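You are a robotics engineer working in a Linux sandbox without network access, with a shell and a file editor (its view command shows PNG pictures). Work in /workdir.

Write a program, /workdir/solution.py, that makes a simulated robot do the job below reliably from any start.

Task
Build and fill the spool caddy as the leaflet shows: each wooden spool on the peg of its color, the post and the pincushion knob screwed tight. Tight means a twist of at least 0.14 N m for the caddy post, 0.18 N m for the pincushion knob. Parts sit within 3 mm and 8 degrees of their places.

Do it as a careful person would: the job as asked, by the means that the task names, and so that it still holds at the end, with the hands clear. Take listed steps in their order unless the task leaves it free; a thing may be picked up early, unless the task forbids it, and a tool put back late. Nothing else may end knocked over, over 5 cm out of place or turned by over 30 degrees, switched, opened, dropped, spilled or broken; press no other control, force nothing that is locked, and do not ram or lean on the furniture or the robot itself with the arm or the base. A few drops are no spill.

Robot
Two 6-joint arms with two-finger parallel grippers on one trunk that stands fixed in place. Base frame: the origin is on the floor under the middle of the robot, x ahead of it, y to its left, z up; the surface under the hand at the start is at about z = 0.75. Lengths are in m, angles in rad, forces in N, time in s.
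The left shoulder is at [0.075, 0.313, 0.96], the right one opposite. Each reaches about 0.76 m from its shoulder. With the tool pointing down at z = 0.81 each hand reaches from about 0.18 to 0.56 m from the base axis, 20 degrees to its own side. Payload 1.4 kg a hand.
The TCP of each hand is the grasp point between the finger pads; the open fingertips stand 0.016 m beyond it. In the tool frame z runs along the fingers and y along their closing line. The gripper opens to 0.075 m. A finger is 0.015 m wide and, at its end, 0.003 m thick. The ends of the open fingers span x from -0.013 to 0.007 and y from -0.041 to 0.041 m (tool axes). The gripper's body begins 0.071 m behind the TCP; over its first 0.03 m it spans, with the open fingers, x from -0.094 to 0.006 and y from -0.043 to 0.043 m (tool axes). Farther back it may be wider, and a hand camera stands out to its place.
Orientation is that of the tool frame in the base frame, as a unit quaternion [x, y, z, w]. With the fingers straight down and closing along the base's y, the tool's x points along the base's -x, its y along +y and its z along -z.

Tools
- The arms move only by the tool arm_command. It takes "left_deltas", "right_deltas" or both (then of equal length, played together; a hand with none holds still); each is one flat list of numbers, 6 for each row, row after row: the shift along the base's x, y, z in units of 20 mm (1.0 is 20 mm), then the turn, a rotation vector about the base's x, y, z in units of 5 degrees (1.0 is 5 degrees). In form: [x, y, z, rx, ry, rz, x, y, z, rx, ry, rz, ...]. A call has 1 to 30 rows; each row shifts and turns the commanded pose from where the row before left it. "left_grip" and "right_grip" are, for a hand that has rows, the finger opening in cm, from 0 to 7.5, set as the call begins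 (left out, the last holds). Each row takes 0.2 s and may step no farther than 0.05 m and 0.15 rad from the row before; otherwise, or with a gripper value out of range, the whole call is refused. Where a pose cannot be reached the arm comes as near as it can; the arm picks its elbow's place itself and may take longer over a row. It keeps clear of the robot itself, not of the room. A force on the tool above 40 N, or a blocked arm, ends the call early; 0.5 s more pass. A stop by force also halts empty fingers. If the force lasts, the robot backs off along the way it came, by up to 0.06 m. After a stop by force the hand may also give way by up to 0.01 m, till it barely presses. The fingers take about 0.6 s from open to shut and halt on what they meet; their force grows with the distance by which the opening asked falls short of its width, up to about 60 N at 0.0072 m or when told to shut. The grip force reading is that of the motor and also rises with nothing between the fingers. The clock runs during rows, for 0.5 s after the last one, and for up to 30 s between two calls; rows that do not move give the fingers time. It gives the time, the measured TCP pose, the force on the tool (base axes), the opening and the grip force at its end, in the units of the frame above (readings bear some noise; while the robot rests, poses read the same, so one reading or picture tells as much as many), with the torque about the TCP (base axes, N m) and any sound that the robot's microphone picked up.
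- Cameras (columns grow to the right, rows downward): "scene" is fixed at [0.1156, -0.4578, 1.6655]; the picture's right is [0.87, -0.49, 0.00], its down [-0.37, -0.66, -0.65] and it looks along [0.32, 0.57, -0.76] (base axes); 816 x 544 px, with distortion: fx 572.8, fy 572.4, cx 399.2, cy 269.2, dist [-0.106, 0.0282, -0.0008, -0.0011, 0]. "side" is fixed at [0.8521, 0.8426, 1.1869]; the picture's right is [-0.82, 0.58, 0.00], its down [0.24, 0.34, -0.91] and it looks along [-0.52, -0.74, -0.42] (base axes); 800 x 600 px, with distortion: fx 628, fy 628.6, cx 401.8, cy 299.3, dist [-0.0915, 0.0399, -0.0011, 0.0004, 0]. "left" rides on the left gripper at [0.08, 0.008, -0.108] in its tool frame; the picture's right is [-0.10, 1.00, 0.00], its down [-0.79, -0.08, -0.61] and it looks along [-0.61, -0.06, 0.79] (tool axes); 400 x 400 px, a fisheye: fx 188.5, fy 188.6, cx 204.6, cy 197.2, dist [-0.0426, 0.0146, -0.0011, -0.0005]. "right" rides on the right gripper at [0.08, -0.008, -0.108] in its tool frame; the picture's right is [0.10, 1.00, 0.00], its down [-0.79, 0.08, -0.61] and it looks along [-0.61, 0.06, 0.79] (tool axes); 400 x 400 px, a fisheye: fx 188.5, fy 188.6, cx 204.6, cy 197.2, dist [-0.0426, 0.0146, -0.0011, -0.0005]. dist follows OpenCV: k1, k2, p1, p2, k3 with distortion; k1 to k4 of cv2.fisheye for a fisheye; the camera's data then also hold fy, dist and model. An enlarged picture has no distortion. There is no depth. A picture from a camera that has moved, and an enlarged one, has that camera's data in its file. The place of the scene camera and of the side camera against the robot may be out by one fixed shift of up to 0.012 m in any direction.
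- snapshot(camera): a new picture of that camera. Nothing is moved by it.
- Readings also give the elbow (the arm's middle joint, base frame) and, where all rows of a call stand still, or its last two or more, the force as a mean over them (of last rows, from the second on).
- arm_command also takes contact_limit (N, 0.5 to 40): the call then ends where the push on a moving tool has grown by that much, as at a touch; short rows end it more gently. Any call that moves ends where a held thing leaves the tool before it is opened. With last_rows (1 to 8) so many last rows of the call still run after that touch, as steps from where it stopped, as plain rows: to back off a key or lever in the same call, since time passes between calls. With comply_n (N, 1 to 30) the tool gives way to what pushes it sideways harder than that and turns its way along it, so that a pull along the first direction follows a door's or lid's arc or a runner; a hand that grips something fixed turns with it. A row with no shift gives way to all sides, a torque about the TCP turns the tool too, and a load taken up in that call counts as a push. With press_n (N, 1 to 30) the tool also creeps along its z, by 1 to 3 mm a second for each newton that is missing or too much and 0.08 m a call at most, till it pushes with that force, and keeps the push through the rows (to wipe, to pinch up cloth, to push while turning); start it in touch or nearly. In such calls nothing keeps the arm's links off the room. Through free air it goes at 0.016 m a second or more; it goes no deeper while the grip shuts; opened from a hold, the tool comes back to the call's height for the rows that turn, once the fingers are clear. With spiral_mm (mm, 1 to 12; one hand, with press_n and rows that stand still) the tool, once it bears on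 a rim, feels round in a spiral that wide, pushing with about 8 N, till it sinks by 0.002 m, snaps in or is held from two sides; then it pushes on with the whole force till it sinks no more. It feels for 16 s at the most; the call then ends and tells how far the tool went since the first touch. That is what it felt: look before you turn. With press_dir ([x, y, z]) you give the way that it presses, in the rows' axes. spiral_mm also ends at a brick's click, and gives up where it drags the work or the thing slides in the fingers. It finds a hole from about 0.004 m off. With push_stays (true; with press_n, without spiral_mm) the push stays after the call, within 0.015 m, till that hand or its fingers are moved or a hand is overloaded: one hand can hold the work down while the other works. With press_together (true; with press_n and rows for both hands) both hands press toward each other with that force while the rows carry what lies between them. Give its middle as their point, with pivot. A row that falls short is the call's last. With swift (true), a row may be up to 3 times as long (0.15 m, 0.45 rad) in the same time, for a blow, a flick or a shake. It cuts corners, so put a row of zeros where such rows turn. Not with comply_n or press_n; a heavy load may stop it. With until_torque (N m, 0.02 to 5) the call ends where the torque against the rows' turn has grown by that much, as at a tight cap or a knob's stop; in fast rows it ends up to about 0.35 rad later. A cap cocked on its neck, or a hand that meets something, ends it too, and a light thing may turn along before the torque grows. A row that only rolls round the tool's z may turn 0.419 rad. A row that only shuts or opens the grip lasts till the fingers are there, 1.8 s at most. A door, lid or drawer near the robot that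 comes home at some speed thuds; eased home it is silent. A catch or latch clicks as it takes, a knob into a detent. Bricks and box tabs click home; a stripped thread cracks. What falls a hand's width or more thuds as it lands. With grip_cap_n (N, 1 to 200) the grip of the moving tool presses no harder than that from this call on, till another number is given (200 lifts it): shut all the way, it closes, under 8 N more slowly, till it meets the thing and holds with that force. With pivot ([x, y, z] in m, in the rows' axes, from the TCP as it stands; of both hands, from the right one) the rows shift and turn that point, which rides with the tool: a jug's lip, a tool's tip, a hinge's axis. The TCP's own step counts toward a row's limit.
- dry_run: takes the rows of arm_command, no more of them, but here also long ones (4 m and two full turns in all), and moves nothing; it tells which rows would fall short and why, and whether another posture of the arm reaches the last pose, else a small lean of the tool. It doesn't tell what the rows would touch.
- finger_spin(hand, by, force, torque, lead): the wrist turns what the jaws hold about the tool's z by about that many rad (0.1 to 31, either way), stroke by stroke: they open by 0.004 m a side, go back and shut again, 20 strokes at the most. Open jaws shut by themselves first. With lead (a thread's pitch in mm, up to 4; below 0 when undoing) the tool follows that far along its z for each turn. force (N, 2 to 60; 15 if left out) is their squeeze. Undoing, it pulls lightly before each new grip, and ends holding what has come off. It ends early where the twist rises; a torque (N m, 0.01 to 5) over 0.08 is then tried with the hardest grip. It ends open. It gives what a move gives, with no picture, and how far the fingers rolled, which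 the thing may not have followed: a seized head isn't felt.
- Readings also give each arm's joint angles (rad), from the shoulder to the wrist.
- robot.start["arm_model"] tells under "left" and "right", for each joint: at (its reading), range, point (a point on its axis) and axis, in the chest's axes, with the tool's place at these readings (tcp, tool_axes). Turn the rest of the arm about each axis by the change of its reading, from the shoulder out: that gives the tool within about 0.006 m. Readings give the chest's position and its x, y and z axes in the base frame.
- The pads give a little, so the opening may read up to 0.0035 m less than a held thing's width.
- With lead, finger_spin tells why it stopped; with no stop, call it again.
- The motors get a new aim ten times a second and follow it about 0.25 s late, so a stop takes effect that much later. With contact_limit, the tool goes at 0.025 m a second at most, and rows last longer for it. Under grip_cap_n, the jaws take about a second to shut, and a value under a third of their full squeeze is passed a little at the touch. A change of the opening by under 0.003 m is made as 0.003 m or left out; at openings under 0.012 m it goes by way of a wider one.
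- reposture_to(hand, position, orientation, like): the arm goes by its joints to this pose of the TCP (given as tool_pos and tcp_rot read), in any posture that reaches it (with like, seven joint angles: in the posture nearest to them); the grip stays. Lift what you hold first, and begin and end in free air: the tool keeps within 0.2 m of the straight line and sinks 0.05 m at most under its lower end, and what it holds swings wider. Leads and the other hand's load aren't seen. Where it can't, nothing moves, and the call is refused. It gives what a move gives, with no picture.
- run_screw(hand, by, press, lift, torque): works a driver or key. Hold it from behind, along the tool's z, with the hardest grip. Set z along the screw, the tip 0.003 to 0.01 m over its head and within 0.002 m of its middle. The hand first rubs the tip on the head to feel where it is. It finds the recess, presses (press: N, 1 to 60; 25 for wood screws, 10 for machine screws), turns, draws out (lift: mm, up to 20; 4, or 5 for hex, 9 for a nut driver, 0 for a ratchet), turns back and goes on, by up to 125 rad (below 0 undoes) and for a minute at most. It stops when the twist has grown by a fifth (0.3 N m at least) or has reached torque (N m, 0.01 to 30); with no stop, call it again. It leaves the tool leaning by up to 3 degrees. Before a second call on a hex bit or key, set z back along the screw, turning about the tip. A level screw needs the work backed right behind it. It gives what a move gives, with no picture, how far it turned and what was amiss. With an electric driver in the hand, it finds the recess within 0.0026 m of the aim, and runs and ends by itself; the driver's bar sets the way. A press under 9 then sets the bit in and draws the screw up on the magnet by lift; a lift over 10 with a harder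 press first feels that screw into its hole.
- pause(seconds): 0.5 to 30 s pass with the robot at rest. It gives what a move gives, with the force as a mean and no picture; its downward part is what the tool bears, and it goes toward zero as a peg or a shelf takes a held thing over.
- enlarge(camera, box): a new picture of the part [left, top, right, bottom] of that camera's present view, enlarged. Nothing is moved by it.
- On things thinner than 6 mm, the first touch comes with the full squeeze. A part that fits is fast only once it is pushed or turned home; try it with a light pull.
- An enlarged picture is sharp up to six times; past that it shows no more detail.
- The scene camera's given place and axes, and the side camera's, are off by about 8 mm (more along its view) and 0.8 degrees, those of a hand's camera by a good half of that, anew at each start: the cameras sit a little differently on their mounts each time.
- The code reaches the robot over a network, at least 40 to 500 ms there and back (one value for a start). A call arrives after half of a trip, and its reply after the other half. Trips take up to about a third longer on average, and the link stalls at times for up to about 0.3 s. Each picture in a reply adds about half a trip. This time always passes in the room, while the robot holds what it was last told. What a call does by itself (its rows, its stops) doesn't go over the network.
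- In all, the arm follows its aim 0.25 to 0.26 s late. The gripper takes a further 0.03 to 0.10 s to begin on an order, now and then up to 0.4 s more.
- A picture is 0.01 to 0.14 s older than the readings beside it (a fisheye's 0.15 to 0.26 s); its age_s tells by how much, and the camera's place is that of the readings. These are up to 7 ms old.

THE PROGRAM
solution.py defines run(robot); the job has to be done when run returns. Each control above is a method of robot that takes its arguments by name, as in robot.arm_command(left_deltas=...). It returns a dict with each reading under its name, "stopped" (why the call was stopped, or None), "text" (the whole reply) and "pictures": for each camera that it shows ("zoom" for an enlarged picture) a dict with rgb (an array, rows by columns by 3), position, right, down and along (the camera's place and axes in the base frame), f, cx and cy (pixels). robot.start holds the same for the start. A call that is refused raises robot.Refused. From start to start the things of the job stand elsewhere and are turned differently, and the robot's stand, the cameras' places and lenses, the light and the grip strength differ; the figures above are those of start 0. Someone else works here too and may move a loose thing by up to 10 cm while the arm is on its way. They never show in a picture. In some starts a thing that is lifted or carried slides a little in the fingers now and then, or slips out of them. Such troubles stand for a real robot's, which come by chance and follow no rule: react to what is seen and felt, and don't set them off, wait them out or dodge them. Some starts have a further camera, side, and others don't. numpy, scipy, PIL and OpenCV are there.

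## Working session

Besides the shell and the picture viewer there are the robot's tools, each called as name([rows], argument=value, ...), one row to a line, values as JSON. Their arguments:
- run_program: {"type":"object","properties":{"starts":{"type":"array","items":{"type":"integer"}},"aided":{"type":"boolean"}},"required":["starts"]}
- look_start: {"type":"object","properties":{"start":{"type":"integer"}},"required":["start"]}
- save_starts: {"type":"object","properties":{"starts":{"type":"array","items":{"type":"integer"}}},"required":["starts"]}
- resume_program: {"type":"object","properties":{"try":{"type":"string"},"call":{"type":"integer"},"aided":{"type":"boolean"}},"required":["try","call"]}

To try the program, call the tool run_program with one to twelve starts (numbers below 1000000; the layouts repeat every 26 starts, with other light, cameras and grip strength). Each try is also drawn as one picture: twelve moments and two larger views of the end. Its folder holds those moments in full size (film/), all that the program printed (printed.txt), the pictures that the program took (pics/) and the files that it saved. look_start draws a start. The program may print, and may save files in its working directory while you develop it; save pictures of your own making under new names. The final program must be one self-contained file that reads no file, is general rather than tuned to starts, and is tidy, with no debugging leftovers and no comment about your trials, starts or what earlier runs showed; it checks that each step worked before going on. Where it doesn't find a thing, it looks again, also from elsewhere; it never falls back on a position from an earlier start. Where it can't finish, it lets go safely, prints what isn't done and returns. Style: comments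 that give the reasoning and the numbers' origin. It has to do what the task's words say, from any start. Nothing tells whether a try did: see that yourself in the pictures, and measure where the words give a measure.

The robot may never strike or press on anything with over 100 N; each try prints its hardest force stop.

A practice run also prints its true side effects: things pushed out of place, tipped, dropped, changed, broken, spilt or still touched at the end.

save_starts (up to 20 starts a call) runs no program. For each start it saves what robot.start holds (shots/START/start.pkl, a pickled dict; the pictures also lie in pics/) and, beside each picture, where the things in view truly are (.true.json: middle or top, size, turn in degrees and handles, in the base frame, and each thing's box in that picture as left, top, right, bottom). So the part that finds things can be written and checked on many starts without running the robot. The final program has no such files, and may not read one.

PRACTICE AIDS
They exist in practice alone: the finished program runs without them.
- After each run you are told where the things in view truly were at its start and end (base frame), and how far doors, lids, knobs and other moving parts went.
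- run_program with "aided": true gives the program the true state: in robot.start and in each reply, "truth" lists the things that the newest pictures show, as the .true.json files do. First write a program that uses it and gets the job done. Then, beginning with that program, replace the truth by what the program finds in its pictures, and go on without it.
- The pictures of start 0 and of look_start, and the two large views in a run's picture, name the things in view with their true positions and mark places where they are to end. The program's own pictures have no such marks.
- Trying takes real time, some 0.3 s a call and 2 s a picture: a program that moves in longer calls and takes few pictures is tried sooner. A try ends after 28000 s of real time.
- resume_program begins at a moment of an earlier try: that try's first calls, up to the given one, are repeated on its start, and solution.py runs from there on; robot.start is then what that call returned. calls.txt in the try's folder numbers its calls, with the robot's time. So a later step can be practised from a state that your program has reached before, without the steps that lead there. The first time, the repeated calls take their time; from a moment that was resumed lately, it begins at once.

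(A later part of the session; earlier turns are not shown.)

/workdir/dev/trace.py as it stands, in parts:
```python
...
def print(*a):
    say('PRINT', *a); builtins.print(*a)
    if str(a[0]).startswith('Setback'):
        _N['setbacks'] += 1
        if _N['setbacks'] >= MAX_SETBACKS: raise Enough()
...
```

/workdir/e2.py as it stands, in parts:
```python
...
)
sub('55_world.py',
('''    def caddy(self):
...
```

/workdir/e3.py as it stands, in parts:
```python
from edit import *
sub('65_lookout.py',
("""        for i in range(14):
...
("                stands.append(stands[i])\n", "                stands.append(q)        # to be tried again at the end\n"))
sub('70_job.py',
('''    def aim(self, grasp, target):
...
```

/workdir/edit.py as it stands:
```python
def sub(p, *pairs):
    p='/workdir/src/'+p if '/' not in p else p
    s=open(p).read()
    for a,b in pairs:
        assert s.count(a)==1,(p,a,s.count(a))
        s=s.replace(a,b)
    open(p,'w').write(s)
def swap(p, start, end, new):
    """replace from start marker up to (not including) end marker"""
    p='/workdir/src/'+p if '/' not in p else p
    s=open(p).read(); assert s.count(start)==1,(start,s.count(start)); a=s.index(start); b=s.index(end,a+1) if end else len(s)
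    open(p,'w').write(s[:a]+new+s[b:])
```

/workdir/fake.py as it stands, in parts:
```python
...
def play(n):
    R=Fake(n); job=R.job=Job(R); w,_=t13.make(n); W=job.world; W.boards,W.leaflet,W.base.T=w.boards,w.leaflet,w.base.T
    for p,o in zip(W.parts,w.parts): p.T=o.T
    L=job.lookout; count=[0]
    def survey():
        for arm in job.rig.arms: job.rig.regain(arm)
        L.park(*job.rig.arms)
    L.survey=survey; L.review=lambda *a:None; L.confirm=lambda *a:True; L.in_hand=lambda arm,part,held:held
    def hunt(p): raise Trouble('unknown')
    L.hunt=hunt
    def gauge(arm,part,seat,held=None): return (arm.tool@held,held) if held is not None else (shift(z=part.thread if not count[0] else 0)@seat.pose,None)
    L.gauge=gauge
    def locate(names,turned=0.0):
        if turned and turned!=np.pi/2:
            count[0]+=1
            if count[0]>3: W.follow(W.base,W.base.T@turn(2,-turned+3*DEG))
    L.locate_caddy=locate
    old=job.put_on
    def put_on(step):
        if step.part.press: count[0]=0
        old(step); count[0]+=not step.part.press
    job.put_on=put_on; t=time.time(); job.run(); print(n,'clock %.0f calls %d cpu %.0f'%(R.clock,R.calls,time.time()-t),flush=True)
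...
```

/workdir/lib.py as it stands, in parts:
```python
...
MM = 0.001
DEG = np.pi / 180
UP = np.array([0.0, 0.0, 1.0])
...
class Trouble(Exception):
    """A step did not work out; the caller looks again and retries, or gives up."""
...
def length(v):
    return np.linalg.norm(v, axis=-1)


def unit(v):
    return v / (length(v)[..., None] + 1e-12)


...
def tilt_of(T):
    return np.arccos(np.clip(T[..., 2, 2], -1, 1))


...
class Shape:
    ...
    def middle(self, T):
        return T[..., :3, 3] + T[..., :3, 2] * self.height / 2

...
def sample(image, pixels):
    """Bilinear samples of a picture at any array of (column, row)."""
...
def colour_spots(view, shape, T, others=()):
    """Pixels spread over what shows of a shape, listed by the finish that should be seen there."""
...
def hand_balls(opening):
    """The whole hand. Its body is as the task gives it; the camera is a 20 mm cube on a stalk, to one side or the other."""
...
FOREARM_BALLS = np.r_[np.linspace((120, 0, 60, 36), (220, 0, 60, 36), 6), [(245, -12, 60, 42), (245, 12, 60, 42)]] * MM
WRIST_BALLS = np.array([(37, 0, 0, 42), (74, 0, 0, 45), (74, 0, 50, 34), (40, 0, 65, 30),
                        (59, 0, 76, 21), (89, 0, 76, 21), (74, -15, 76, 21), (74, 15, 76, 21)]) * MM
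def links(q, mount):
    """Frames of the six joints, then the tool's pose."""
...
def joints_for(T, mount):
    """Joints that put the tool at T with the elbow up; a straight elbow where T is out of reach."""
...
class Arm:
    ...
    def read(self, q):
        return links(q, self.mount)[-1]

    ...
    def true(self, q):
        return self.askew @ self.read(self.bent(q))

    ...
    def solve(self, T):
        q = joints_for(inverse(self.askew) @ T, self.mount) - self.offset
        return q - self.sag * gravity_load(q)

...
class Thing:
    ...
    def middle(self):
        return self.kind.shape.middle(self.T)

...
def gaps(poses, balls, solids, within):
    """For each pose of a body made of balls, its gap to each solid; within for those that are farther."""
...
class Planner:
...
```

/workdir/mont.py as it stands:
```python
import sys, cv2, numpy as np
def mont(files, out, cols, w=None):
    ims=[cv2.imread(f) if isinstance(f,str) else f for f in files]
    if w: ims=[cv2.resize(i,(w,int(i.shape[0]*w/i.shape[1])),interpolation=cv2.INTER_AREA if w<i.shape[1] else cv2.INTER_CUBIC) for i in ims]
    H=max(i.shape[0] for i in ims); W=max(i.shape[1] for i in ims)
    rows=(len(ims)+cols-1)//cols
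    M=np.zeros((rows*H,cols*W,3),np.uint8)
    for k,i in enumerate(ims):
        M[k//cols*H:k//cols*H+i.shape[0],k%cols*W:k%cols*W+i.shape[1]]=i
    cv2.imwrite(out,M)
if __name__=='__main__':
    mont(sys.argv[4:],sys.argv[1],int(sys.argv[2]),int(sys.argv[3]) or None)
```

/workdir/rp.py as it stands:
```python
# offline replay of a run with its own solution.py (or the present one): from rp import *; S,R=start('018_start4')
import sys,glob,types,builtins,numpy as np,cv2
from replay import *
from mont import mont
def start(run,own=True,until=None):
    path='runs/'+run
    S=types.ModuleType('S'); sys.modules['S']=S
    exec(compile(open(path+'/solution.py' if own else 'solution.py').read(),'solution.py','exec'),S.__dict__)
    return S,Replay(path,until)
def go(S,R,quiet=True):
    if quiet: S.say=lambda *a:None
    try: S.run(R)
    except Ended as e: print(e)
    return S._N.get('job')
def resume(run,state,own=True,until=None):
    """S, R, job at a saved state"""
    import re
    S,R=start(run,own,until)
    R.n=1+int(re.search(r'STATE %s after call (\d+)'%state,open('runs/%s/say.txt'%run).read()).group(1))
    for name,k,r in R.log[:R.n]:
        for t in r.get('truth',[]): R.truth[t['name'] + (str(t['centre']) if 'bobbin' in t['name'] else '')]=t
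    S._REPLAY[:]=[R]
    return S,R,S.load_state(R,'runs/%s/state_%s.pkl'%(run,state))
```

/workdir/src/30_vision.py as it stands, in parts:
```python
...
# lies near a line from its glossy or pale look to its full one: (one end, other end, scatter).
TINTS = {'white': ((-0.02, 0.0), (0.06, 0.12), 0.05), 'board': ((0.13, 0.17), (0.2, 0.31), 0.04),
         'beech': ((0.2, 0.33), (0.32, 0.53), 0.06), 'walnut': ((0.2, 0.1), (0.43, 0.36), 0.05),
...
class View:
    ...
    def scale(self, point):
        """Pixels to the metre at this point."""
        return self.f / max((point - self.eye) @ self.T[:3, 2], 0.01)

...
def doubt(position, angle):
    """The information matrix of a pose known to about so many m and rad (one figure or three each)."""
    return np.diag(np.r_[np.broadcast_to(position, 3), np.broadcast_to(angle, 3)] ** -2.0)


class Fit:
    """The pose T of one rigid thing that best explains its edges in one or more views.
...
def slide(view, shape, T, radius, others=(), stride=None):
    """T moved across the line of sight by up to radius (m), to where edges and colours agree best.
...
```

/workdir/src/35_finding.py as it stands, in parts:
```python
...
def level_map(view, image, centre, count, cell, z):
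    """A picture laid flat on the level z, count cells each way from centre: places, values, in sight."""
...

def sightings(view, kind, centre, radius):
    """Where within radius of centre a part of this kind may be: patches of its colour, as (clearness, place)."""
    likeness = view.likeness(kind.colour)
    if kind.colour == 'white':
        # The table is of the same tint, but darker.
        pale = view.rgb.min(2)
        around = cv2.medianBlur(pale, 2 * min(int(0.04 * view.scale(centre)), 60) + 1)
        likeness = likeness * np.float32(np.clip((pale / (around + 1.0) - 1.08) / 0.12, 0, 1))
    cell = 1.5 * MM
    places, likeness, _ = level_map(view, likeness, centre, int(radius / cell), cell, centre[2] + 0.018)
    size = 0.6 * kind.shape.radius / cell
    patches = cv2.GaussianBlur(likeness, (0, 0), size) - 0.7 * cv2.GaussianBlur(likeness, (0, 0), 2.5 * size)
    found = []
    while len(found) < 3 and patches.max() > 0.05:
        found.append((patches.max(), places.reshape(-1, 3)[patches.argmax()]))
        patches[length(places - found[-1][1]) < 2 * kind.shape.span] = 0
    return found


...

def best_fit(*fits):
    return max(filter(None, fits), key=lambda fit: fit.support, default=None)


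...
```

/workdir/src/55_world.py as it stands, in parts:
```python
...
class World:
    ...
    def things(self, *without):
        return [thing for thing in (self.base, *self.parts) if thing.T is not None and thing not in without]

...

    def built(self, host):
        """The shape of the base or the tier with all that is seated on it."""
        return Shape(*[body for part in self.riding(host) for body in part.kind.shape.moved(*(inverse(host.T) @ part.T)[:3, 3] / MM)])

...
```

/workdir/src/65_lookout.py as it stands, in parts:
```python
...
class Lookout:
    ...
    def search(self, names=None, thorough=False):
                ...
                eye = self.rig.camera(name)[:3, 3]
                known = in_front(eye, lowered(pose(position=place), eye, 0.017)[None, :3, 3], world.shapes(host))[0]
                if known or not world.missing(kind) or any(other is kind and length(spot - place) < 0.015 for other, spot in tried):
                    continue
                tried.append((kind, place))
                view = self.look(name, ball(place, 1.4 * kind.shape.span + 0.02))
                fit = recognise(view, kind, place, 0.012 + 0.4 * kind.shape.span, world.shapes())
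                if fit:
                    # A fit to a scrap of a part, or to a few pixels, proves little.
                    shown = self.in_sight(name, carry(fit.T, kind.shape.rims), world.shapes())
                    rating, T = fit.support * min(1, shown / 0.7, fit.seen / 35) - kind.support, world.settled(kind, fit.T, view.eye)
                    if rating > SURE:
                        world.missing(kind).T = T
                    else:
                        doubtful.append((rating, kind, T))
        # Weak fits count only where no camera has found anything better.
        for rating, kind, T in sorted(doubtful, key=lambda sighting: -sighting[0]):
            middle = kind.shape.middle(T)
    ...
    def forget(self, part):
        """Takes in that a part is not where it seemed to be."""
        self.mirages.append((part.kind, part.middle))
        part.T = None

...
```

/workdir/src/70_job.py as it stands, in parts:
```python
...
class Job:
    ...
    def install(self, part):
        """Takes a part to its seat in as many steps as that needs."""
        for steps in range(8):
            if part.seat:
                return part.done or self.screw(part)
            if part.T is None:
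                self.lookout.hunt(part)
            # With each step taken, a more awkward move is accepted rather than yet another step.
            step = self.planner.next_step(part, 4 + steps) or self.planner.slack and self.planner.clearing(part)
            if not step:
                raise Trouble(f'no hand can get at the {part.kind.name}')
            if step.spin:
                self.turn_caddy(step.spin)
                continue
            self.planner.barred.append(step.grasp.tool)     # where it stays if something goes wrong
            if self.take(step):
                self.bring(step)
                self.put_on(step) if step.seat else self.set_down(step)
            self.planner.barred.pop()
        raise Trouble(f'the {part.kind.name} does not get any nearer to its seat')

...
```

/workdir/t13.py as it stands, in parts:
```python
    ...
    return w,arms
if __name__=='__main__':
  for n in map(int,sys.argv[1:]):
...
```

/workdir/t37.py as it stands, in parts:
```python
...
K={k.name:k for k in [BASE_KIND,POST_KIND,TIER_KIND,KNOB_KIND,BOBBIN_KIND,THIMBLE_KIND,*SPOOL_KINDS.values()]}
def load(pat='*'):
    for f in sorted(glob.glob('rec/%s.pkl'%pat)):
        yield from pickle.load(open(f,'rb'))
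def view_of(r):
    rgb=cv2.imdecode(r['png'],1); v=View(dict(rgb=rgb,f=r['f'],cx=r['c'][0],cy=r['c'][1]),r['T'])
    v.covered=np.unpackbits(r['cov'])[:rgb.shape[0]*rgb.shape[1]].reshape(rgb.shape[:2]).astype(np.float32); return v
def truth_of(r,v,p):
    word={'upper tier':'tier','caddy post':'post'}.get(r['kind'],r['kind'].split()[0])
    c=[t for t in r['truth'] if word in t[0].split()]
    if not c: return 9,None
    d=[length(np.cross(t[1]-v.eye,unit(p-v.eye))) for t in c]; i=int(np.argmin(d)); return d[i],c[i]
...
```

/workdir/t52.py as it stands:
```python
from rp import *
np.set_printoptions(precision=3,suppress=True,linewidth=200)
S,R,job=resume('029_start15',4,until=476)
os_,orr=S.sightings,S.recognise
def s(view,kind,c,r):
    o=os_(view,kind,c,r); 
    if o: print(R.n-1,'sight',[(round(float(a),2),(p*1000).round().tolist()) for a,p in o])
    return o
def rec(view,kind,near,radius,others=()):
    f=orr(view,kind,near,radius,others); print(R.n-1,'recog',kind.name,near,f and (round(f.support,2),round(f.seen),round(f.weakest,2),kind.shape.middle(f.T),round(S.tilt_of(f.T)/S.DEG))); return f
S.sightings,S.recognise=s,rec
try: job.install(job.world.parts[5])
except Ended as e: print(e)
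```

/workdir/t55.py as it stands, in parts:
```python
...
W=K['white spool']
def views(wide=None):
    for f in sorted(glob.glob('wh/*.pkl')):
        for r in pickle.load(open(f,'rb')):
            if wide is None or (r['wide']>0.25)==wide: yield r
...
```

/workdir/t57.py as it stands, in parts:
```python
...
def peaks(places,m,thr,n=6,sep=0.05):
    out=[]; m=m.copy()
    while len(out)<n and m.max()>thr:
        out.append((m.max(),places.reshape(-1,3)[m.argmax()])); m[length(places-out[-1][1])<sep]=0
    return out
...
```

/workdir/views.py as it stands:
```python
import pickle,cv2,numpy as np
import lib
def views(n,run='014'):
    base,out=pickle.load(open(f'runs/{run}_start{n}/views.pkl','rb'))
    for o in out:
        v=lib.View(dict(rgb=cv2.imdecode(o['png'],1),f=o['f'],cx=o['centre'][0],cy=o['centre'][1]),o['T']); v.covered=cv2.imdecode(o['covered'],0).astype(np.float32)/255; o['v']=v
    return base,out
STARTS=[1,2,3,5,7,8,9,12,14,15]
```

```bash
cd /workdir && cat > t59.py <<'EOF'
from t55 import *
def rimmed(v,T,others=()):
    sp=colour_spots(v,W.shape,T,others)
    if 'white' not in sp or 'beech' not in sp: return np.nan,0
    return np.median(sample(v.tint,sp['beech'])[:,1])-np.median(sample(v.tint,sp['white'])[:,1]),len(sp['beech'])
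rows=pickle.load(open('wh_rows.pkl','rb'))
d=np.array([r[8]-r[6] for r in rows]); print('bench',np.nanpercentile(d,[0.5,1,2,5,10,50]))
print([(r[0],r[1],r[2],round(r[3],2),round(r[4],2),round(r[8]-r[6],2)) for r in rows if r[8]-r[6]<0.08])
print('tilted',collections.Counter((r['run'],r['cam'],r['tilt'],r['wide']>0.25) for r in views() if r['tilt']>5))
for r in load():
    if not r['fit'] or r['kind']!='white spool': continue
    v=view_of(r); T,sup,seen=r['fit']; m=W.shape.middle(T); others=[(K[n].shape,t) for n,t in r['others']]
    dd,t=truth_of(r,v,m); x=rimmed(v,T,others)
    if dd>0.012 or not x[0]>0.1: print('T' if dd<0.012 else 'F',r['run'],r['n'],r['cam'],round(sup,2),round(seen),(m*1000).round(),'t%.0f'%(tilt_of(T)/DEG),np.round(x,2))
EOF
OMP_NUM_THREADS=1 python3 t59.py; OMP_NUM_THREADS=1 python3 t52.py | tail -40
```

```text
bench [0.01 0.02 0.05 0.1  0.12 0.2 ]
[('024_start11', 766, 'right', np.float64(0.74), np.float64(0.77), np.float32(0.04)), ('024_start12', 733, 'right', np.float64(0.91), np.float64(0.61), np.float32(0.01)), ('024_start12', 743, 'right', np.float64(0.8), np.float64(0.71), np.float32(0.06)), ('024_start12', 752, 'right', np.float64(1.06), np.float64(0.68), np.float32(0.04)), ('024_start12', 762, 'right', np.float64(1.2), np.float64(0.79), np.float32(0.01)), ('024_start12', 763, 'right', np.float64(0.67), np.float64(0.57), np.float32(0.02)), ('024_start7', 133, 'right', np.float64(0.52), np.float64(0.61), np.float32(0.06)), ('026_start7', 173, 'right', np.float64(0.59), np.float64(0.64), np.float32(0.06)), ('027_start10', 126, 'right', np.float64(0.52), np.float64(0.55), np.float32(0.08)), ('027_start10', 330, 'left', np.float64(0.16), np.float64(0.51), np.float32(-0.02)), ('027_start12', 105, 'right', np.float64(0.76), np.float64(0.51), np.float32(0.03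)), ('027_start12', 106, 'right', np.float64(1.07), np.float64(0.56), np.float32(0.03)), ('027_start14', 425, 'left', np.float64(0.67), np.float64(0.74), np.float32(0.07)), ('029_start14', 114, 'left', np.float64(0.68), np.float64(0.7), np.float32(0.06)), ('029_start15', 438, 'left', np.float64(0.53), np.float64(0.73), np.float32(0.06)), ('029_start38', 107, 'right', np.float64(1.07), np.float64(0.51), np.float32(0.02))]
tilted Counter()
F 024_start1 94 scene 0.58 148 [478. 235. 766.] t50 [ 0.2 16. ]
F 024_start1 105 scene 0.6 127 [715. 550. 777.] t74 [-0. 25.]
F 024_start1 119 left 0.54 94 [460.  54. 769.] t37 [ 0.17 33.  ]
F 024_start1 121 left 0.52 93 [471.  44. 762.] t37 [ 0.17 32.  ]
F 024_start1 126 left 0.52 89 [405. 196. 765.] t46 [ 0.01 19.  ]
F 024_start1 127 left 0.61 71 [642.  72. 746.] t90 [ 0. 31.]
F 024_start1 128 left 0.58 65 [ 416. -595.  784.] t81 [ 0. 42.]
F 024_start1 129 left 0.55 116 [652. 196. 780.] t36 [-0. 39.]
F 024_start1 130 left 0.73 63 [ 430. -670.  790.] t91 [-0. 49.]
F 024_start2 80 scene 0.59 168 [532. 199. 758.] t104 [ 0.03 24.  ]
F 024_start3 89 scene 0.54 179 [640. 150. 769.] t120 [ 0.02 39.  ]
F 024_start3 91 scene 0.52 175 [643.  33. 772.] t120 [ 0. 38.]
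F 024_start5 127 left 0.54 85 [475.   4. 767.] t34 [ 0.08 33.  ]
F 024_start5 131 left 0.66 53 [ 621. -444.  754.] t20 [-0. 25.]
F 024_start5 132 left 0.51 115 [676. 234. 775.] t34 [ 0. 47.]
F 024_start5 133 left 0.54 112 [663. 143. 782.] t34 [ 0.02 46.  ]
F 024_start8 79 scene 0.57 186 [627.  41. 765.] t49 [ 0.19 25.  ]
F 024_start8 90 scene 0.52 146 [ 295. -529.  775.] t90 [-0.04 48.  ]
F 024_start8 123 left 0.61 92 [496.  51. 763.] t35 [ 0.16 32.  ]
F 024_start8 124 left 0.59 92 [488.  59. 768.] t35 [ 0.16 35.  ]
F 024_start8 125 left 0.52 56 [ 213. -387.  753.] t3 [-0.01 44.  ]
F 024_start8 126 left 0.66 53 [ 384. -378.  756.] t19 [ 0. 21.]
F 027_start1 89 scene 0.57 148 [477. 235. 766.] t50 [ 0.21 16.  ]
F 027_start1 112 left 0.53 92 [462.  55. 770.] t37 [ 0.18 31.  ]
F 027_start1 113 left 0.58 87 [477.  48. 765.] t37 [ 0.19 26.  ]
F 027_start1 118 left 0.68 69 [640.  72. 746.] t90 [ 0. 30.]
F 027_start1 119 left 0.54 115 [652. 194. 779.] t36 [-0. 39.]
F 027_start1 123 left 0.51 121 [392. 333. 766.] t53 [ 0. 39.]
F 027_start1 126 left 0.54 90 [490.  26. 748.] t37 [ 0.19 29.  ]
F 027_start1 138 right 0.51 95 [428.  36. 760.] t30 [-0. 54.]
F 027_start1 139 right 0.57 71 [438. 213. 763.] t25 [ 0.12 39.  ]
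F 027_start1 140 right 0.52 58 [388. 369. 769.] t58 [ 0.01 31.  ]
F 027_start1 141 right 0.52 50 [498. 643. 757.] t9 [-0. 20.]
F 027_start1 142 right 0.75 71 [594.  26. 771.] t35 [ 0.02 33.  ]
F 027_start1 183 scene 0.58 152 [477. 234. 767.] t50 [ 0.2 16. ]
F 027_start1 191 scene 0.57 127 [714. 642. 770.] t74 [ 0.01 27.  ]
F 027_start1 205 left 0.54 93 [461.  57. 771.] t37 [ 0.17 31.  ]
F 027_start1 206 left 0.52 94 [471.  45. 763.] t37 [ 0.17 31.  ]
F 027_start1 211 left 0.52 118 [651. 190. 780.] t35 [-0. 41.]
F 027_start1 214 left 0.77 59 [ 632. -172.  781.] t36 [ 0. 21.]
F 027_start1 453 scene 0.51 172 [556. 229. 773.] t50 [ 0.14 28.  ]
F 027_start1 462 scene 0.66 129 [494. 235. 766.] t50 [ 0.2 16. ]
F 027_start10 86 scene 0.54 141 [610. 195. 767.] t49 [ 0.15 31.  ]
F 027_start10 94 scene 0.54 132 [494. 194. 767.] t49 [ 0.19 25.  ]
F 027_start10 100 scene 0.52 155 [ 776. -122.  753.] t64 [ 0.01 29.  ]
F 027_start10 105 scene 0.51 143 [492. 190. 772.] t49 [ 0.16 32.  ]
F 027_start10 116 left 0.54 112 [675. 167. 782.] t34 [-0. 42.]
F 027_start10 118 left 0.51 116 [688. 258. 774.] t34 [-0. 40.]
F 027_start11 104 scene 0.51 199 [147. 418. 779.] t45 [ 0.05 37.  ]
F 027_start11 119 left 0.56 76 [460. -46. 759.] t33 [-0.01 34.  ]
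F 027_start13 89 scene 0.53 163 [553. 292. 769.] t52 [ 0.17 19.  ]
F 027_start2 75 scene 0.59 156 [533. 199. 757.] t76 [ 0.02 24.  ]
F 027_start4 86 scene 0.59 189 [642. 326. 767.] t58 [ 0.18 27.  ]
F 027_start6 124 left 0.53 99 [425. 186. 763.] t39 [-0. 46.]
F 027_start6 129 left 0.66 57 [ 651. -115.  775.] t35 [ 0. 19.]
F 027_start6 130 left 0.88 50 [637.  17. 745.] t35 [ 0.01 12.  ]
F 027_start6 375 side 0.5 166 [630.  25. 748.] t27 [ 0.01 36.  ]
F 027_start7 97 scene 0.51 206 [ 154. -157.  766.] t36 [-0.01 38.  ]
F 027_start7 115 left 0.61 106 [654. 391. 781.] t35 [ 0. 35.]
F 027_start7 117 left 0.51 120 [654. 259. 782.] t35 [ 0.01 45.  ]
F 027_start9 79 scene 0.62 229 [581.  35. 769.] t51 [ 0.03 45.  ]
F 027_start9 80 scene 0.59 245 [585. 233. 771.] t51 [ 0.02 45.  ]
F 027_start9 87 scene 0.52 191 [636. 344. 773.] t51 [ 0.22 25.  ]
F 027_start9 99 scene 0.77 68 [ 610. -194.  751.] t51 [-0.09 23.  ]
F 027_start9 276 left 0.53 78 [ 622. -199.  779.] t27 [ 0.01 42.  ]
F 027_start9 307 left 0.53 82 [ 599. -219.  769.] t27 [ 0. 42.]
F 027_start9 433 scene 0.58 201 [ 586. -207.  778.] t51 [ 0.01 46.  ]
F 027_start9 458 scene 0.61 231 [584.  36. 772.] t51 [ 0.04 45.  ]
F 027_start9 459 scene 0.6 246 [583. 232. 768.] t51 [ 0.02 44.  ]
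F 027_start9 462 scene 0.58 193 [635. 344. 773.] t51 [ 0.21 25.  ]
F 027_start9 468 scene 0.5 175 [447. 492. 745.] t94 [ 0. 40.]
F 027_start9 473 scene 0.76 71 [ 613. -127.  755.] t51 [-0.1 23. ]
F 027_start9 492 scene 0.6 245 [583. 225. 769.] t51 [ 0.02 44.  ]
F 027_start9 495 scene 0.59 192 [635. 344. 773.] t51 [ 0.21 25.  ]
F 027_start9 502 scene 0.53 179 [445. 492. 749.] t86 [ 0.01 37.  ]
F 027_start9 504 scene 0.78 71 [ 614. -128.  755.] t51 [-0.1 23. ]
F 027_start9 526 scene 0.62 231 [581.  35. 769.] t51 [ 0.04 45.  ]
F 027_start9 527 scene 0.59 245 [582. 232. 767.] t51 [ 0.02 44.  ]
F 027_start9 530 scene 0.6 191 [635. 344. 773.] t51 [ 0.22 25.  ]
F 027_start9 536 scene 0.5 175 [447. 492. 745.] t94 [ 0. 41.]
F 027_start9 541 scene 0.77 71 [ 613. -128.  755.] t51 [-0.1 23. ]
F 027_start9 560 scene 0.62 229 [582.  35. 770.] t51 [ 0.03 45.  ]
F 027_start9 562 scene 0.59 245 [584. 226. 770.] t51 [ 0.02 45.  ]
F 027_start9 565 scene 0.58 193 [635. 344. 772.] t51 [ 0.21 25.  ]
F 027_start9 571 scene 0.51 174 [446. 492. 746.] t94 [ 0.01 39.  ]
F 027_start9 574 scene 0.74 59 [ 612. -130.  754.] t51 [-0.11 23.  ]
F 027_start9 596 scene 0.6 244 [583. 228. 768.] t51 [ 0.02 45.  ]
F 027_start9 597 scene 0.6 232 [584.  36. 773.] t51 [ 0.04 45.  ]
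F 027_start9 600 scene 0.59 192 [635. 344. 773.] t51 [ 0.2 25. ]
F 027_start9 606 scene 0.51 184 [450. 492. 746.] t86 [ 0.01 43.  ]
F 027_start9 611 scene 0.77 71 [ 613. -124.  754.] t51 [-0.1 22. ]
F 027_start9 614 left 0.55 67 [ 625. -135.  794.] t36 [ 0. 21.]
F 027_start9 634 scene 0.6 245 [581. 229. 767.] t51 [ 0.01 44.  ]
F 027_start9 635 scene 0.63 229 [583.  36. 771.] t51 [ 0.04 45.  ]
F 027_start9 639 scene 0.6 191 [636. 344. 773.] t51 [ 0.21 25.  ]
F 027_start9 640 scene 0.91 113 [ 582. -210.  773.] t51 [ 0.03 21.  ]
F 027_start9 681 scene 0.63 229 [583.  37. 771.] t51 [ 0.04 45.  ]
F 027_start9 682 scene 0.6 244 [582. 233. 768.] t51 [ 0.02 44.  ]
F 027_start9 685 scene 0.59 192 [635. 344. 773.] t51 [ 0.21 25.  ]
F 027_start9 691 scene 0.57 179 [557.  28. 752.] t59 [ 0.14 21.  ]
F 027_start9 695 scene 0.76 71 [ 613. -126.  755.] t51 [-0.1 23. ]
F 027_start9 698 left 0.65 65 [ 633. -113.  788.] t35 [ 0. 24.]
F 027_start9 719 scene 0.6 246 [583. 229. 769.] t51 [ 0.02 44.  ]
F 027_start9 722 scene 0.59 192 [635. 344. 772.] t51 [ 0.21 25.  ]
F 027_start9 731 scene 0.52 181 [447. 492. 747.] t86 [ 0. 41.]
F 027_start9 732 scene 0.75 124 [ 589. -207.  781.] t51 [ 0.03 21.  ]
441 recog white spool [0.45 0.27 0.77] None
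442 recog white spool [0.57 0.27 0.77] None
443 recog white spool [0.68 0.18 0.77] None
444 recog white spool [0.66 0.09 0.77] None
445 recog white spool [0.71 0.04 0.77] None
446 recog white spool [0.63 0.23 0.77] None
447 recog white spool [0.65 0.5  0.77] None
448 recog white spool [0.61 0.42 0.77] None
449 recog white spool [ 0.54 -0.25  0.77] (np.float64(0.85), 40, np.float64(0.45), array([ 0.54, -0.27,  0.75]), 4)
450 sight [(0.5, [446.0, 180.0, 768.0]), (0.38, [428.0, 6.0, 768.0]), (0.06, [402.0, -38.0, 768.0])]
452 sight [(0.61, [468.0, 212.0, 768.0]), (0.39, [510.0, 480.0, 768.0]), (0.19, [170.0, 354.0, 768.0])]
453 sight [(0.24, [215.0, -455.0, 768.0]), (0.09, [466.0, -455.0, 768.0]), (0.09, [394.0, -620.0, 768.0])]
454 sight [(0.49, [510.0, 619.0, 768.0]), (0.46, [338.0, 724.0, 768.0]), (0.33, [468.0, 715.0, 768.0])]
455 sight [(0.57, [810.0, -86.0, 768.0]), (0.55, [672.0, -16.0, 768.0]), (0.52, [669.0, -86.0, 768.0])]
456 sight [(0.39, [646.0, -166.0, 768.0]), (0.26, [780.0, -120.0, 768.0]), (0.16, [639.0, -216.0, 768.0])]
457 sight [(0.57, [476.0, 217.0, 768.0]), (0.46, [624.0, 480.0, 768.0]), (0.43, [632.0, 220.0, 768.0])]
458 sight [(0.41, [768.0, -540.0, 768.0]), (0.23, [758.0, -760.0, 768.0]), (0.14, [642.0, -518.0, 768.0])]
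459 sight [(0.49, [603.0, 691.0, 768.0]), (0.45, [624.0, 472.0, 768.0]), (0.39, [516.0, 608.0, 768.0])]
460 recog white spool [0.47 0.21 0.77] None
461 recog white spool [ 0.81 -0.09  0.77] None
462 recog white spool [ 0.67 -0.02  0.77] None
463 recog white spool [ 0.67 -0.09  0.77] (np.float64(0.58), 109, np.float64(0.39), array([ 0.67, -0.08,  0.78]), 75)
464 recog white spool [0.45 0.18 0.77] None
465 recog white spool [0.51 0.62 0.77] None
466 recog white spool [0.62 0.48 0.77] (np.float64(0.53), 67, np.float64(0.32), array([0.62, 0.47, 0.75]), 116)
467 recog white spool [0.63 0.22 0.77] (np.float64(0.78), 57, np.float64(0.31), array([0.63, 0.23, 0.76]), 32)
468 recog white spool [0.51 0.48 0.77] None
469 recog white spool [ 0.65 -0.17  0.77] None
470 recog white spool [0.43 0.01 0.77] None
471 recog white spool [ 0.78 -0.12  0.77] None
472 recog white spool [ 0.64 -0.22  0.77] None
473 recog white spool [ 0.47 -0.46  0.77] None
474 recog white spool [ 0.4  -0.04  0.77] None
[475] search None False cpu 51.69 white err [ 102 -437   -9] t0; purple err [3 5 0] t0; blue err [1 6 0] t0; tier err [-2  2  0] t0; knob err [-2  1  0] t0; bobbin err [-3  2  0] t0; bobbin err [-3  2  0] t0; bobbin err [-3  2  0] t0; thimble err [-3  2 -1] t0
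[475]   hover [ 201.21 -455.46  -36.11] [678 -71 770] t75 REPLAN
[475] plan white [678 -71 770] t75 NONE
[475] plan white [678 -71 770] t75 NONE
[475] plan white [678 -71 770] t75 NONE
[475] plan white [678 -71 770] t75 NONE
[475] plan white [678 -71 770] t75 NONETraceback (most recent call last):
  File "/workdir/t52.py", line 12, in <module>
    try: job.install(job.world.parts[5])
         ~~~~~~~~~~~^^^^^^^^^^^^^^^^^^^^
  File "solution.py", line 2199, in install
    off = (base.T - grasp.tool @ PAD)[:3, 3] * [1, 1, 0]
            ^^^^^^^^^^^^^^^^^^^^^^^^^^^^^^^^^^^^^^^^^^^^
S.Trouble: no hand can get at the white spool
```

```bash
cd /workdir && cat > e4.py <<'EOF'
from edit import *
sub('30_vision.py', ("'white': ((-0.02, 0.0), (0.06, 0.12), 0.05)", "'white': ((-0.02, 0.0), (0.1, 0.14), 0.05)"))
swap('35_finding.py', "def sightings(view", "def best_fit(", '''def peaks(places, heights, lowest, apart, count):
    """Up to count summits of a map, the highest first, as (height, place)."""
    found = []
    while len(found) < count and heights.max() > lowest:
        found.append((heights.max(), places.reshape(-1, 3)[heights.argmax()]))
        heights = heights * (length(places - found[-1][1]) > apart)
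    return found


def white_labels(view, centre, radius):
    """Sightings of the white spool standing. Its side is as grey as the table, but its top is a pale ring round a dark bore."""
    cell = 1.5 * MM
    places, pale, shown = level_map(view, np.log(view.smooth.min(2) + 12), centre, int(radius / cell), cell, centre[2] + 0.045)
    pale, around = cv2.GaussianBlur(pale, (0, 0), 0.8), np.arange(8) * np.pi / 4
    label, outside = (np.sort([np.roll(pale, (round(r * np.cos(a)), round(r * np.sin(a))), (0, 1)) for a in around], 0)
                      for r in (8.5 * MM / cell, 16.5 * MM / cell))
    rings = (label[1] - np.maximum(pale, outside[5])) * cv2.erode(np.float32(shown), np.ones((15, 15)))
    return [(1 + clearness, place - 0.02 * UP) for clearness, place in peaks(places, rings, 0.1, 0.03, 2)]


def sightings(view, kind, centre, radius):
    """Where within radius of centre a part of this kind may be: patches of its colour, as (clearness, place)."""
    likeness, found, surround = view.likeness(kind.colour), [], 0.7
    if kind.colour == 'white':
        # The table is of the same tint, but darker.
        pale = view.rgb.min(2)
        around = cv2.medianBlur(pale, 2 * min(int(0.04 * view.scale(centre)), 60) + 1)
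        likeness = likeness * np.float32(np.clip((pale / (around + 1.0) - 1.08) / 0.12, 0, 1))
        found, surround = white_labels(view, centre, radius), 1.0
    cell = 1.5 * MM
    places, likeness, _ = level_map(view, likeness, centre, int(radius / cell), cell, centre[2] + 0.018)
    size = 0.6 * kind.shape.radius / cell
    patches = cv2.GaussianBlur(likeness, (0, 0), size) - surround * cv2.GaussianBlur(likeness, (0, 0), 2.5 * size)
    return found + peaks(places, patches, 0.05, 2 * kind.shape.span, 3)


def coloured(view, shape, T, finishes, others=()):
    """Whether these finishes show where the shape at T should have them."""
    spots = colour_spots(view, shape, T, others)
    likeness = np.hstack([[]] + [sample(view.likeness(finish), spots[finish]) for finish in finishes if finish in spots])
    return len(likeness) > 5 and likeness.mean() > 0.3


def rimmed(view, shape, T, others):
    """Whether the white spool's rims are yellower than its thread. Paper and table have its tint, but no such rims."""
    spots = colour_spots(view, shape, T, others)
    yellowness = [np.median(sample(view.tint, spots[finish])[:, 1]) for finish in ('beech', 'white') if finish in spots]
    return len(yellowness) == 2 and yellowness[0] > yellowness[1] + 0.06


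def refit(view, kind, T, radius, others=(), shade=0.0):
    """The fit of a part that is known to within radius, or None. shade is the share of its edges that may be too dark."""
    T, _ = slide(view, kind.shape, T, radius, others)
    fit = Fit([(view, kind.shape)], T, doubt(0.006, 0.1), others)
    # Seen side on, all rims of a spool's end fall on one line, and any straight edge would pass for them.
    edged = fit.seen > 15 and fit.support > (1 - shade) * kind.support and (shade or fit.weakest > 0.5 * kind.support)
    if edged and coloured(view, kind.shape, fit.T, [kind.colour], others):
        return fit if shade or kind.colour != 'white' or rimmed(view, kind.shape, fit.T, others) else None
    return None


''')
sub('65_lookout.py',
("""                if fit:
                    # A fit to a scrap""", """                if fit and not world.in_line(kind, kind.shape.middle(fit.T), view.eye):
                    # A fit to a scrap"""))
sub('55_world.py',
("""    def built(self, host):""", '''    def in_line(self, kind, point, eye):
        """Whether a known part of this kind lies on the line of sight to point, and so is what shows there."""
        return any(length(np.cross(thing.middle - eye, unit(point - eye))) < 1.5 * kind.shape.radius
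                   for thing in self.things() if thing.kind is kind)

    def built(self, host):'''))
sub('70_job.py',
("""            if not step:
                raise Trouble(f'no hand""", """            if not step:
                if self.planner.slack > 0.005:      # even a tight squeeze will not do, so the sighting may be false
                    self.lookout.forget(part)
                raise Trouble(f'no hand"""))
EOF
PYTHONPATH=. python3 e4.py && python3 build.py && python3 - <<'EOF'
from lay import things
for n in range(16):
    print(n,[(t['name'].split()[0],t['tilt']) for t in things(n) if t['tilt']>5])
EOF
(OMP_NUM_THREADS=1 python3 t13.py 0 1 2 3 4 5 6 7 > t13a.txt 2>&1 &) ; OMP_NUM_THREADS=1 timeout 570 python3 t13.py 8 9 10 11 12 13 14 15 > t13b.txt 2>&1; cat t13a.txt t13b.txt
```

```text
2385 lines
0 [('purple', 90), ('caddy', 87)]
1 [('red', 58), ('caddy', 91)]
2 [('blue', 62), ('caddy', 91)]
3 [('green', 90), ('caddy', 91)]
4 [('caddy', 91)]
5 [('red', 90), ('caddy', 91)]
6 [('purple', 90), ('caddy', 91)]
7 [('pink-wound', 90), ('caddy', 91)]
8 [('pink-wound', 90), ('caddy', 91)]
9 [('purple', 90), ('caddy', 91)]
10 [('caddy', 91)]
11 [('caddy', 91)]
12 [('pink-wound', 90), ('caddy', 91)]
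13 [('green', 90), ('caddy', 83)]
14 [('green', 90), ('red', 90), ('caddy', 91)]
15 [('orange', 90), ('caddy', 84)]
0 pos87:L3/l110,27 gre:L0 yel:L0 ora:L0 red:L0 whi:L0 pur90:L3 blu:L0 tie:R0 pin:R0/l110,45 bob:NOWAYL2 bob:T45 R2 bob:T90 R2 thi:T180 R1 | 33s 3s
1 pos91:L2/l110,27 gre:L0 yel:L0 ora:L0 red58:L1 whi:L0 pur:L0 blu:L0 tie:L0 pin:L0/l110,45 bob:L2 bob:T45 R2 bob:T90 R2 thi:T180 R1 | 33s 3s
2 pos91:L4/l110,27 gre:L2 yel:L0 ora:L0 red:R0 whi:L0 pur:L0 blu62:LuL0 tie:L0 pin:R0/l110,45 bob:L2 bob:T45 R2 bob:T90 R2 thi:T180 R2 | 52s 21s
3 pos91:LuL0/l110,27 gre90:T90 L2 yel:L0 ora:LuL0 red:L0 whi:L0 pur:L1 blu:R0 tie:R0 pin:L0/l110,45 bob:R2 bob:T45 R3 bob:T90 R3 thi:T90 R2 | 103s 24s
4 pos91:L1/l110,27 gre:L2 yel:L0 ora:L0 red:L0 whi:L0 pur:L0 blu:L0 tie:L0 pin:R10/l110,45 bob:L3 bob:T45 R2 bob:T90 R2 thi:T180 R1 | 36s 4s
5 pos91:LfR1/l110,27 gre:L2 yel:L0 ora:L0 red90:L1 whi:L0 pur:L0 blu:L0 tie:L0 pin:R0/l110,45 bob:L2 bob:T45 R2 bob:T90 R2 thi:T180 R2 | 50s 16s
6 pos91:L2/l110,27 gre:L0 yel:L0 ora:L0 red:L0 whi:L0 pur90:L2 blu:L1 tie:R0 pin:R2/l110,45 bob:NOWAYL2 bob:T45 R2 bob:T90 R2 thi:T180 R1 | 31s 2s
7 pos91:LfR1/l110,27 gre:L0 yel:L0 ora:L1 red:L0 whi:L0 pur:L0 blu:L0 tie:L0 pin:R1/l110,45 bob:R2 bob:L2 bob90:RuT135 R2 thi:L1 | 73s 21s
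8 pos91:L3/l110,27 gre:L1 yel:L0 ora:L0 red:L0 whi:L0 pur:L0 blu:L3 tie:L0 pin:L0/l110,45 bob90:T45 R4 bob:L2 bob:T90 R3 thi:L1 | 32s 3s
9 pos91:L3/l110,27 gre:L1 yel:L0 ora:R0 red:L0 whi:L0 pur90:L2 blu:L2 tie:L0 pin:R0/l110,45 bob:L2 bob:T45 R2 bob:T90 R2 thi:L1 | 44s 5s
10 pos91:L2/l110,27 gre:L1 yel:L0 ora:L0 red:R0 whi:L0 pur:L0 blu:L0 tie:L0 pin:R1/l110,45 bob:L2 bob:T45 R2 bob:T90 R2 thi:T180 R1 | 37s 4s
11 pos91:L3/l110,27 gre:L2 yel:L0 ora:R0 red:L0 whi:L0 pur:L0 blu:L0 tie:L0 pin:R0/l110,45 bob:L2 bob:T45 R2 bob:T90 R2 thi:T180 R1 | 37s 3s
12 pos91:LfL1/l110,27 gre:L1 yel:L0 ora:L0 red:L0 whi:L0 pur:L0 blu:L0 tie:L0 pin:L0/l110,45 bob90:RfL2 bob:L3 bob:T90 L3 thi:L1 | 75s 23s
13 pos83:LuL0/l110,27 gre90:L3 yel:L0 ora:L1 red:L0 whi:L0 pur:L0 blu:L0 tie:L0 pin:R3/l110,45 bob:L2 bob:T45 R3 bob:T90 R3 thi:L2 | 52s 15s
14 pos91:LuL0/r110,27 gre90:LuR0 yel:L2 ora:L0 red90:L3 whi:L0 pur:L0 blu:L0 tie:R0 pin:RuL0/r110,45 bob:R2 bob:T45 R2 bob:T90 R2 thi:T180 R1 | 103s 25s
15 pos84:LuR0/l110,27 gre:L0 yel:L0 ora90:LfL1 red:L0 whi:L0 pur:L0 blu:L0 tie:L0 pin:R0/l110,45 bob:L2 bob:T45 R2 bob:T90 R2 thi:L1 | 80s 27s
```

```bash
cd /workdir && cat > t60.py <<'EOF'
import t13,sys,lib
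from lib import *
np.set_printoptions(precision=2,suppress=True,linewidth=200)
old=Planner.route
def route(s,arm,T,load=None,floor=None):
    try: return old(s,arm,T,load,floor)
    except Trouble:
        print('NOWAY',arm.name,'from',arm.goal,arm.true(arm.goal)[:3,3],'to',arm.solve(T),T[:3,3],'load',load and load[0].kind.name)
        solids=s.solids(arm,*load[:1]) if load else s.solids(arm)
        tools=np.array([arm.true(arm.goal),T]); fr=links(joints_for(tools,arm.mount),arm.mount)
        for nm,(f,b) in dict(fore=(fr[2],FOREARM_BALLS),wrist=(fr[3],WRIST_BALLS),hand=(tools,hand_balls(arm.opening))).items():
            g=gaps(f,b,solids,0.03); print(nm,[(i,k,round(g[i,k]*1000),solids[k][0][:3,3].round(2).tolist()) for i,k in zip(*np.nonzero(g<0.012))])
        raise
Planner.route=route
sys.argv=['t13']+sys.argv[1:]
exec(open('t13.py').read().replace("if __name__=='__main__':","if 1:"))
EOF
OMP_NUM_THREADS=1 python3 t60.py 0 6; head -5 lab2.py
```

```text
NOWAY left from [-0.24  0.86 -0.39  0.56 -0.49  0.69] [0.58 0.11 0.85] to [-0.95  1.16 -0.71  0.26  0.05 -0.05] [ 0.45 -0.23  0.81] load None
fore []
wrist []
hand [(np.int64(0), np.int64(19), 11, [0.52, 0.09, 0.81]), (np.int64(0), np.int64(20), 6, [0.52, 0.09, 0.84]), (np.int64(0), np.int64(21), 6, [0.52, 0.09, 0.86]), (np.int64(0), np.int64(29), -3, [0.52, 0.09, 0.85]), (np.int64(0), np.int64(30), 2, [0.52, 0.09, 0.86]), (np.int64(0), np.int64(32), 9, [0.56, 0.11, 0.86]), (np.int64(0), np.int64(35), -2, [0.52, 0.09, 0.87]), (np.int64(0), np.int64(36), -7, [0.52, 0.09, 0.89]), (np.int64(0), np.int64(37), -4, [0.52, 0.09, 0.91])]
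0 pos87:L3/l110,27 gre:L0 yel:L0 ora:L0 red:L0 whi:L0 pur90:L3 blu:L0 tie:R0 pin:R0/l110,45 bob:NOWAYL2 bob:T45 R2 bob:T90 R2 thi:T180 R1 | 32s 3s
NOWAY left from [-0.22  0.71 -0.    0.09 -0.49  0.46] [0.58 0.12 0.85] to [-0.86  1.17 -0.81  0.49 -0.01  0.01] [ 0.47 -0.18  0.81] load None
fore []
wrist []
hand [(np.int64(0), np.int64(19), 10, [0.52, 0.09, 0.81]), (np.int64(0), np.int64(20), 4, [0.52, 0.09, 0.84]), (np.int64(0), np.int64(21), 7, [0.52, 0.09, 0.86]), (np.int64(0), np.int64(29), -3, [0.52, 0.09, 0.85]), (np.int64(0), np.int64(30), 1, [0.52, 0.09, 0.86]), (np.int64(0), np.int64(32), 9, [0.55, 0.12, 0.86]), (np.int64(0), np.int64(33), 7, [0.5, 0.12, 0.86]), (np.int64(0), np.int64(35), -5, [0.52, 0.09, 0.87]), (np.int64(0), np.int64(36), -11, [0.52, 0.09, 0.89]), (np.int64(0), np.int64(37), -5, [0.52, 0.09, 0.91])]
6 pos91:L2/l110,27 gre:L0 yel:L0 ora:L0 red:L0 whi:L0 pur90:L2 blu:L1 tie:R0 pin:R2/l110,45 bob:NOWAYL2 bob:T45 R2 bob:T90 R2 thi:T180 R1 | 32s 3s
from lib import *
import lib, time
from views import views, STARTS
from mont import mont
np.set_printoptions(precision=2, suppress=True, linewidth=200)
```

```bash
cd /workdir && sed -i 's/L.survey=survey; L.review/L.survey=survey; L.locate_tier=lambda:None; L.still_seated=lambda p:True; L.review/' fake.py && (OMP_NUM_THREADS=1 python3 fake.py 0 4 10 > fk.txt 2>&1 &) ; cat sy; ./sy 029 10 322 345 230; echo; ./sy 029 10 540 560 200; echo;  ./sy 029 8 750 770 200; echo; ./sy 029 15 195 235 200
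```

```text
#!/bin/bash
# sy run start from to : compact log between two call numbers
grep -v "overview\|calib\|STATE" runs/$1_start$2/say.txt | sed 's/  */ /g; s/\[ /[/g; s/ \]/]/g; s/ cpu [0-9.]*//; s/ dheld.*//' | awk -v a=$3 -v b=$4 '{n=substr($1,2)+0; if(n>=a&&n<=b)print}' | cut -c1-${5:-130}
[324 511] gauge [1.9 0.11 34.63] lean [-0.21 1.68 0.] ++++ sup 0.66
[324 511] aim 
[327 519] enter OK 2:0.4@-2 W:0.6@-9
[334 525] inspect [0.38 0.38 -0.28] lean [-0.02 0.03 0.] ++++ sup
[334 525] plan red [328 161 770] t0 left cost 0.26 seat pitch 35 open 44 q [-0.59 0.15 1.09 -0.24 0.22 -0.38]
[337 533] hover [-0.34 -0.3 0.] [328 161 770] t0 ok
[339 536] PRINT Setback: the left arm was stopped: it cannot go on that way.

[542 788] plan knob [757 -162 772] t0 NONE
[542 788] plan knob [757 -162 772] t0 NONE
[542 788] PRINT Setback: no hand can get at the pincushion knob.
[548 788] plan knob [757 -162 772] t0 right cost 8.36 stage [0.4 0.08] t0 pitch 60 open 60 q [0.2 1.45 -0.99 0.15 -0.05 -0.05]
[551 837] hover [10.18 1.82 0.] [767 -161 772] t0 REPLAN
[551 837] plan knob [767 -161 772] t0 NONE
[551 837] plan knob [767 -161 772] t0 NONE
[551 837] PRINT Setback: no hand can get at the pincushion knob.
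[554 846] PRINT Setback: the right arm was stopped: stopped in row 23 (right hand): the arm was blocked; the commanded pose is now the measured one.

[751 1463] aim 235:1.0@6 25:0.2@7 2:0.2@7 2:0.4@6 2:0.5@6
[753 1463] gauge [0.1 -0.11 20.56] lean [0.71 -0.14 0.] ++ sup 0.83
[759 1474] aim 23:0.5@8 2:0.5@8 2:1.0@8 3:0.9@8 3:0.3@7 2:0.1@5
[762 1481] enter OK 2:0.1@-1 W:1.3@-14
[769 1488] inspect [0.35 -0.34 -0.02] lean [-0.02 -0.08 0.] +++ sup
[769 1488] plan bobbin [634 -41 765] t0 right cost 2.89 spin 90 pitch 52 open 35 q [0.4 1.08 -0.33 -0.03 0.08 -0.04]

[195 377] stroke 110 3.00 caddy 13.9 off [-2.94 2.71] drift [-3.14 3.97] [-104.0, -143.0, 96.0, -123.0]
[201 397] stroke 110 3.00 caddy 107.7 off [-1.49 -0.22] drift [-2.2 -5.07] [149.0, 109.0, 96.0, -123.0]
[205 401] inspect [-0.01 -0.01 0.27] lean [0.02 -0.03 0.] +++ sup
[205 401] plan green [528 454 779] t0 left cost 0.04 seat pitch 40 open 44 q [0.31 0.68 0.25 0.04 -0.01 -0.01]
[213 409] GONE orange [649 314 775] t36
[229 409] search None False green err [0 2 0] t0; yellow err [0 3 0] t0; orange err [0 2 1] t90; red err [0 2 0] t0; white err [1 15 0] t0; purple err [1 3 0] t0; blue err [0 12 0] t0; tier err [-3 1 
[229 409] hover [-2.28 -0.53 0.] [526 453 779] t0 ok
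[230 427] down err [1.81 -0.91 0.19] F [1. 0.3 3.1]
[233 431] held [-0.45 -0.05 1.45] swing 0.6 open 27.7/20.2 sup 0.84
[235 437] held [2.42 -0. 2.9] swing 0.3 open 27.7/20.2 sup 0.75
```

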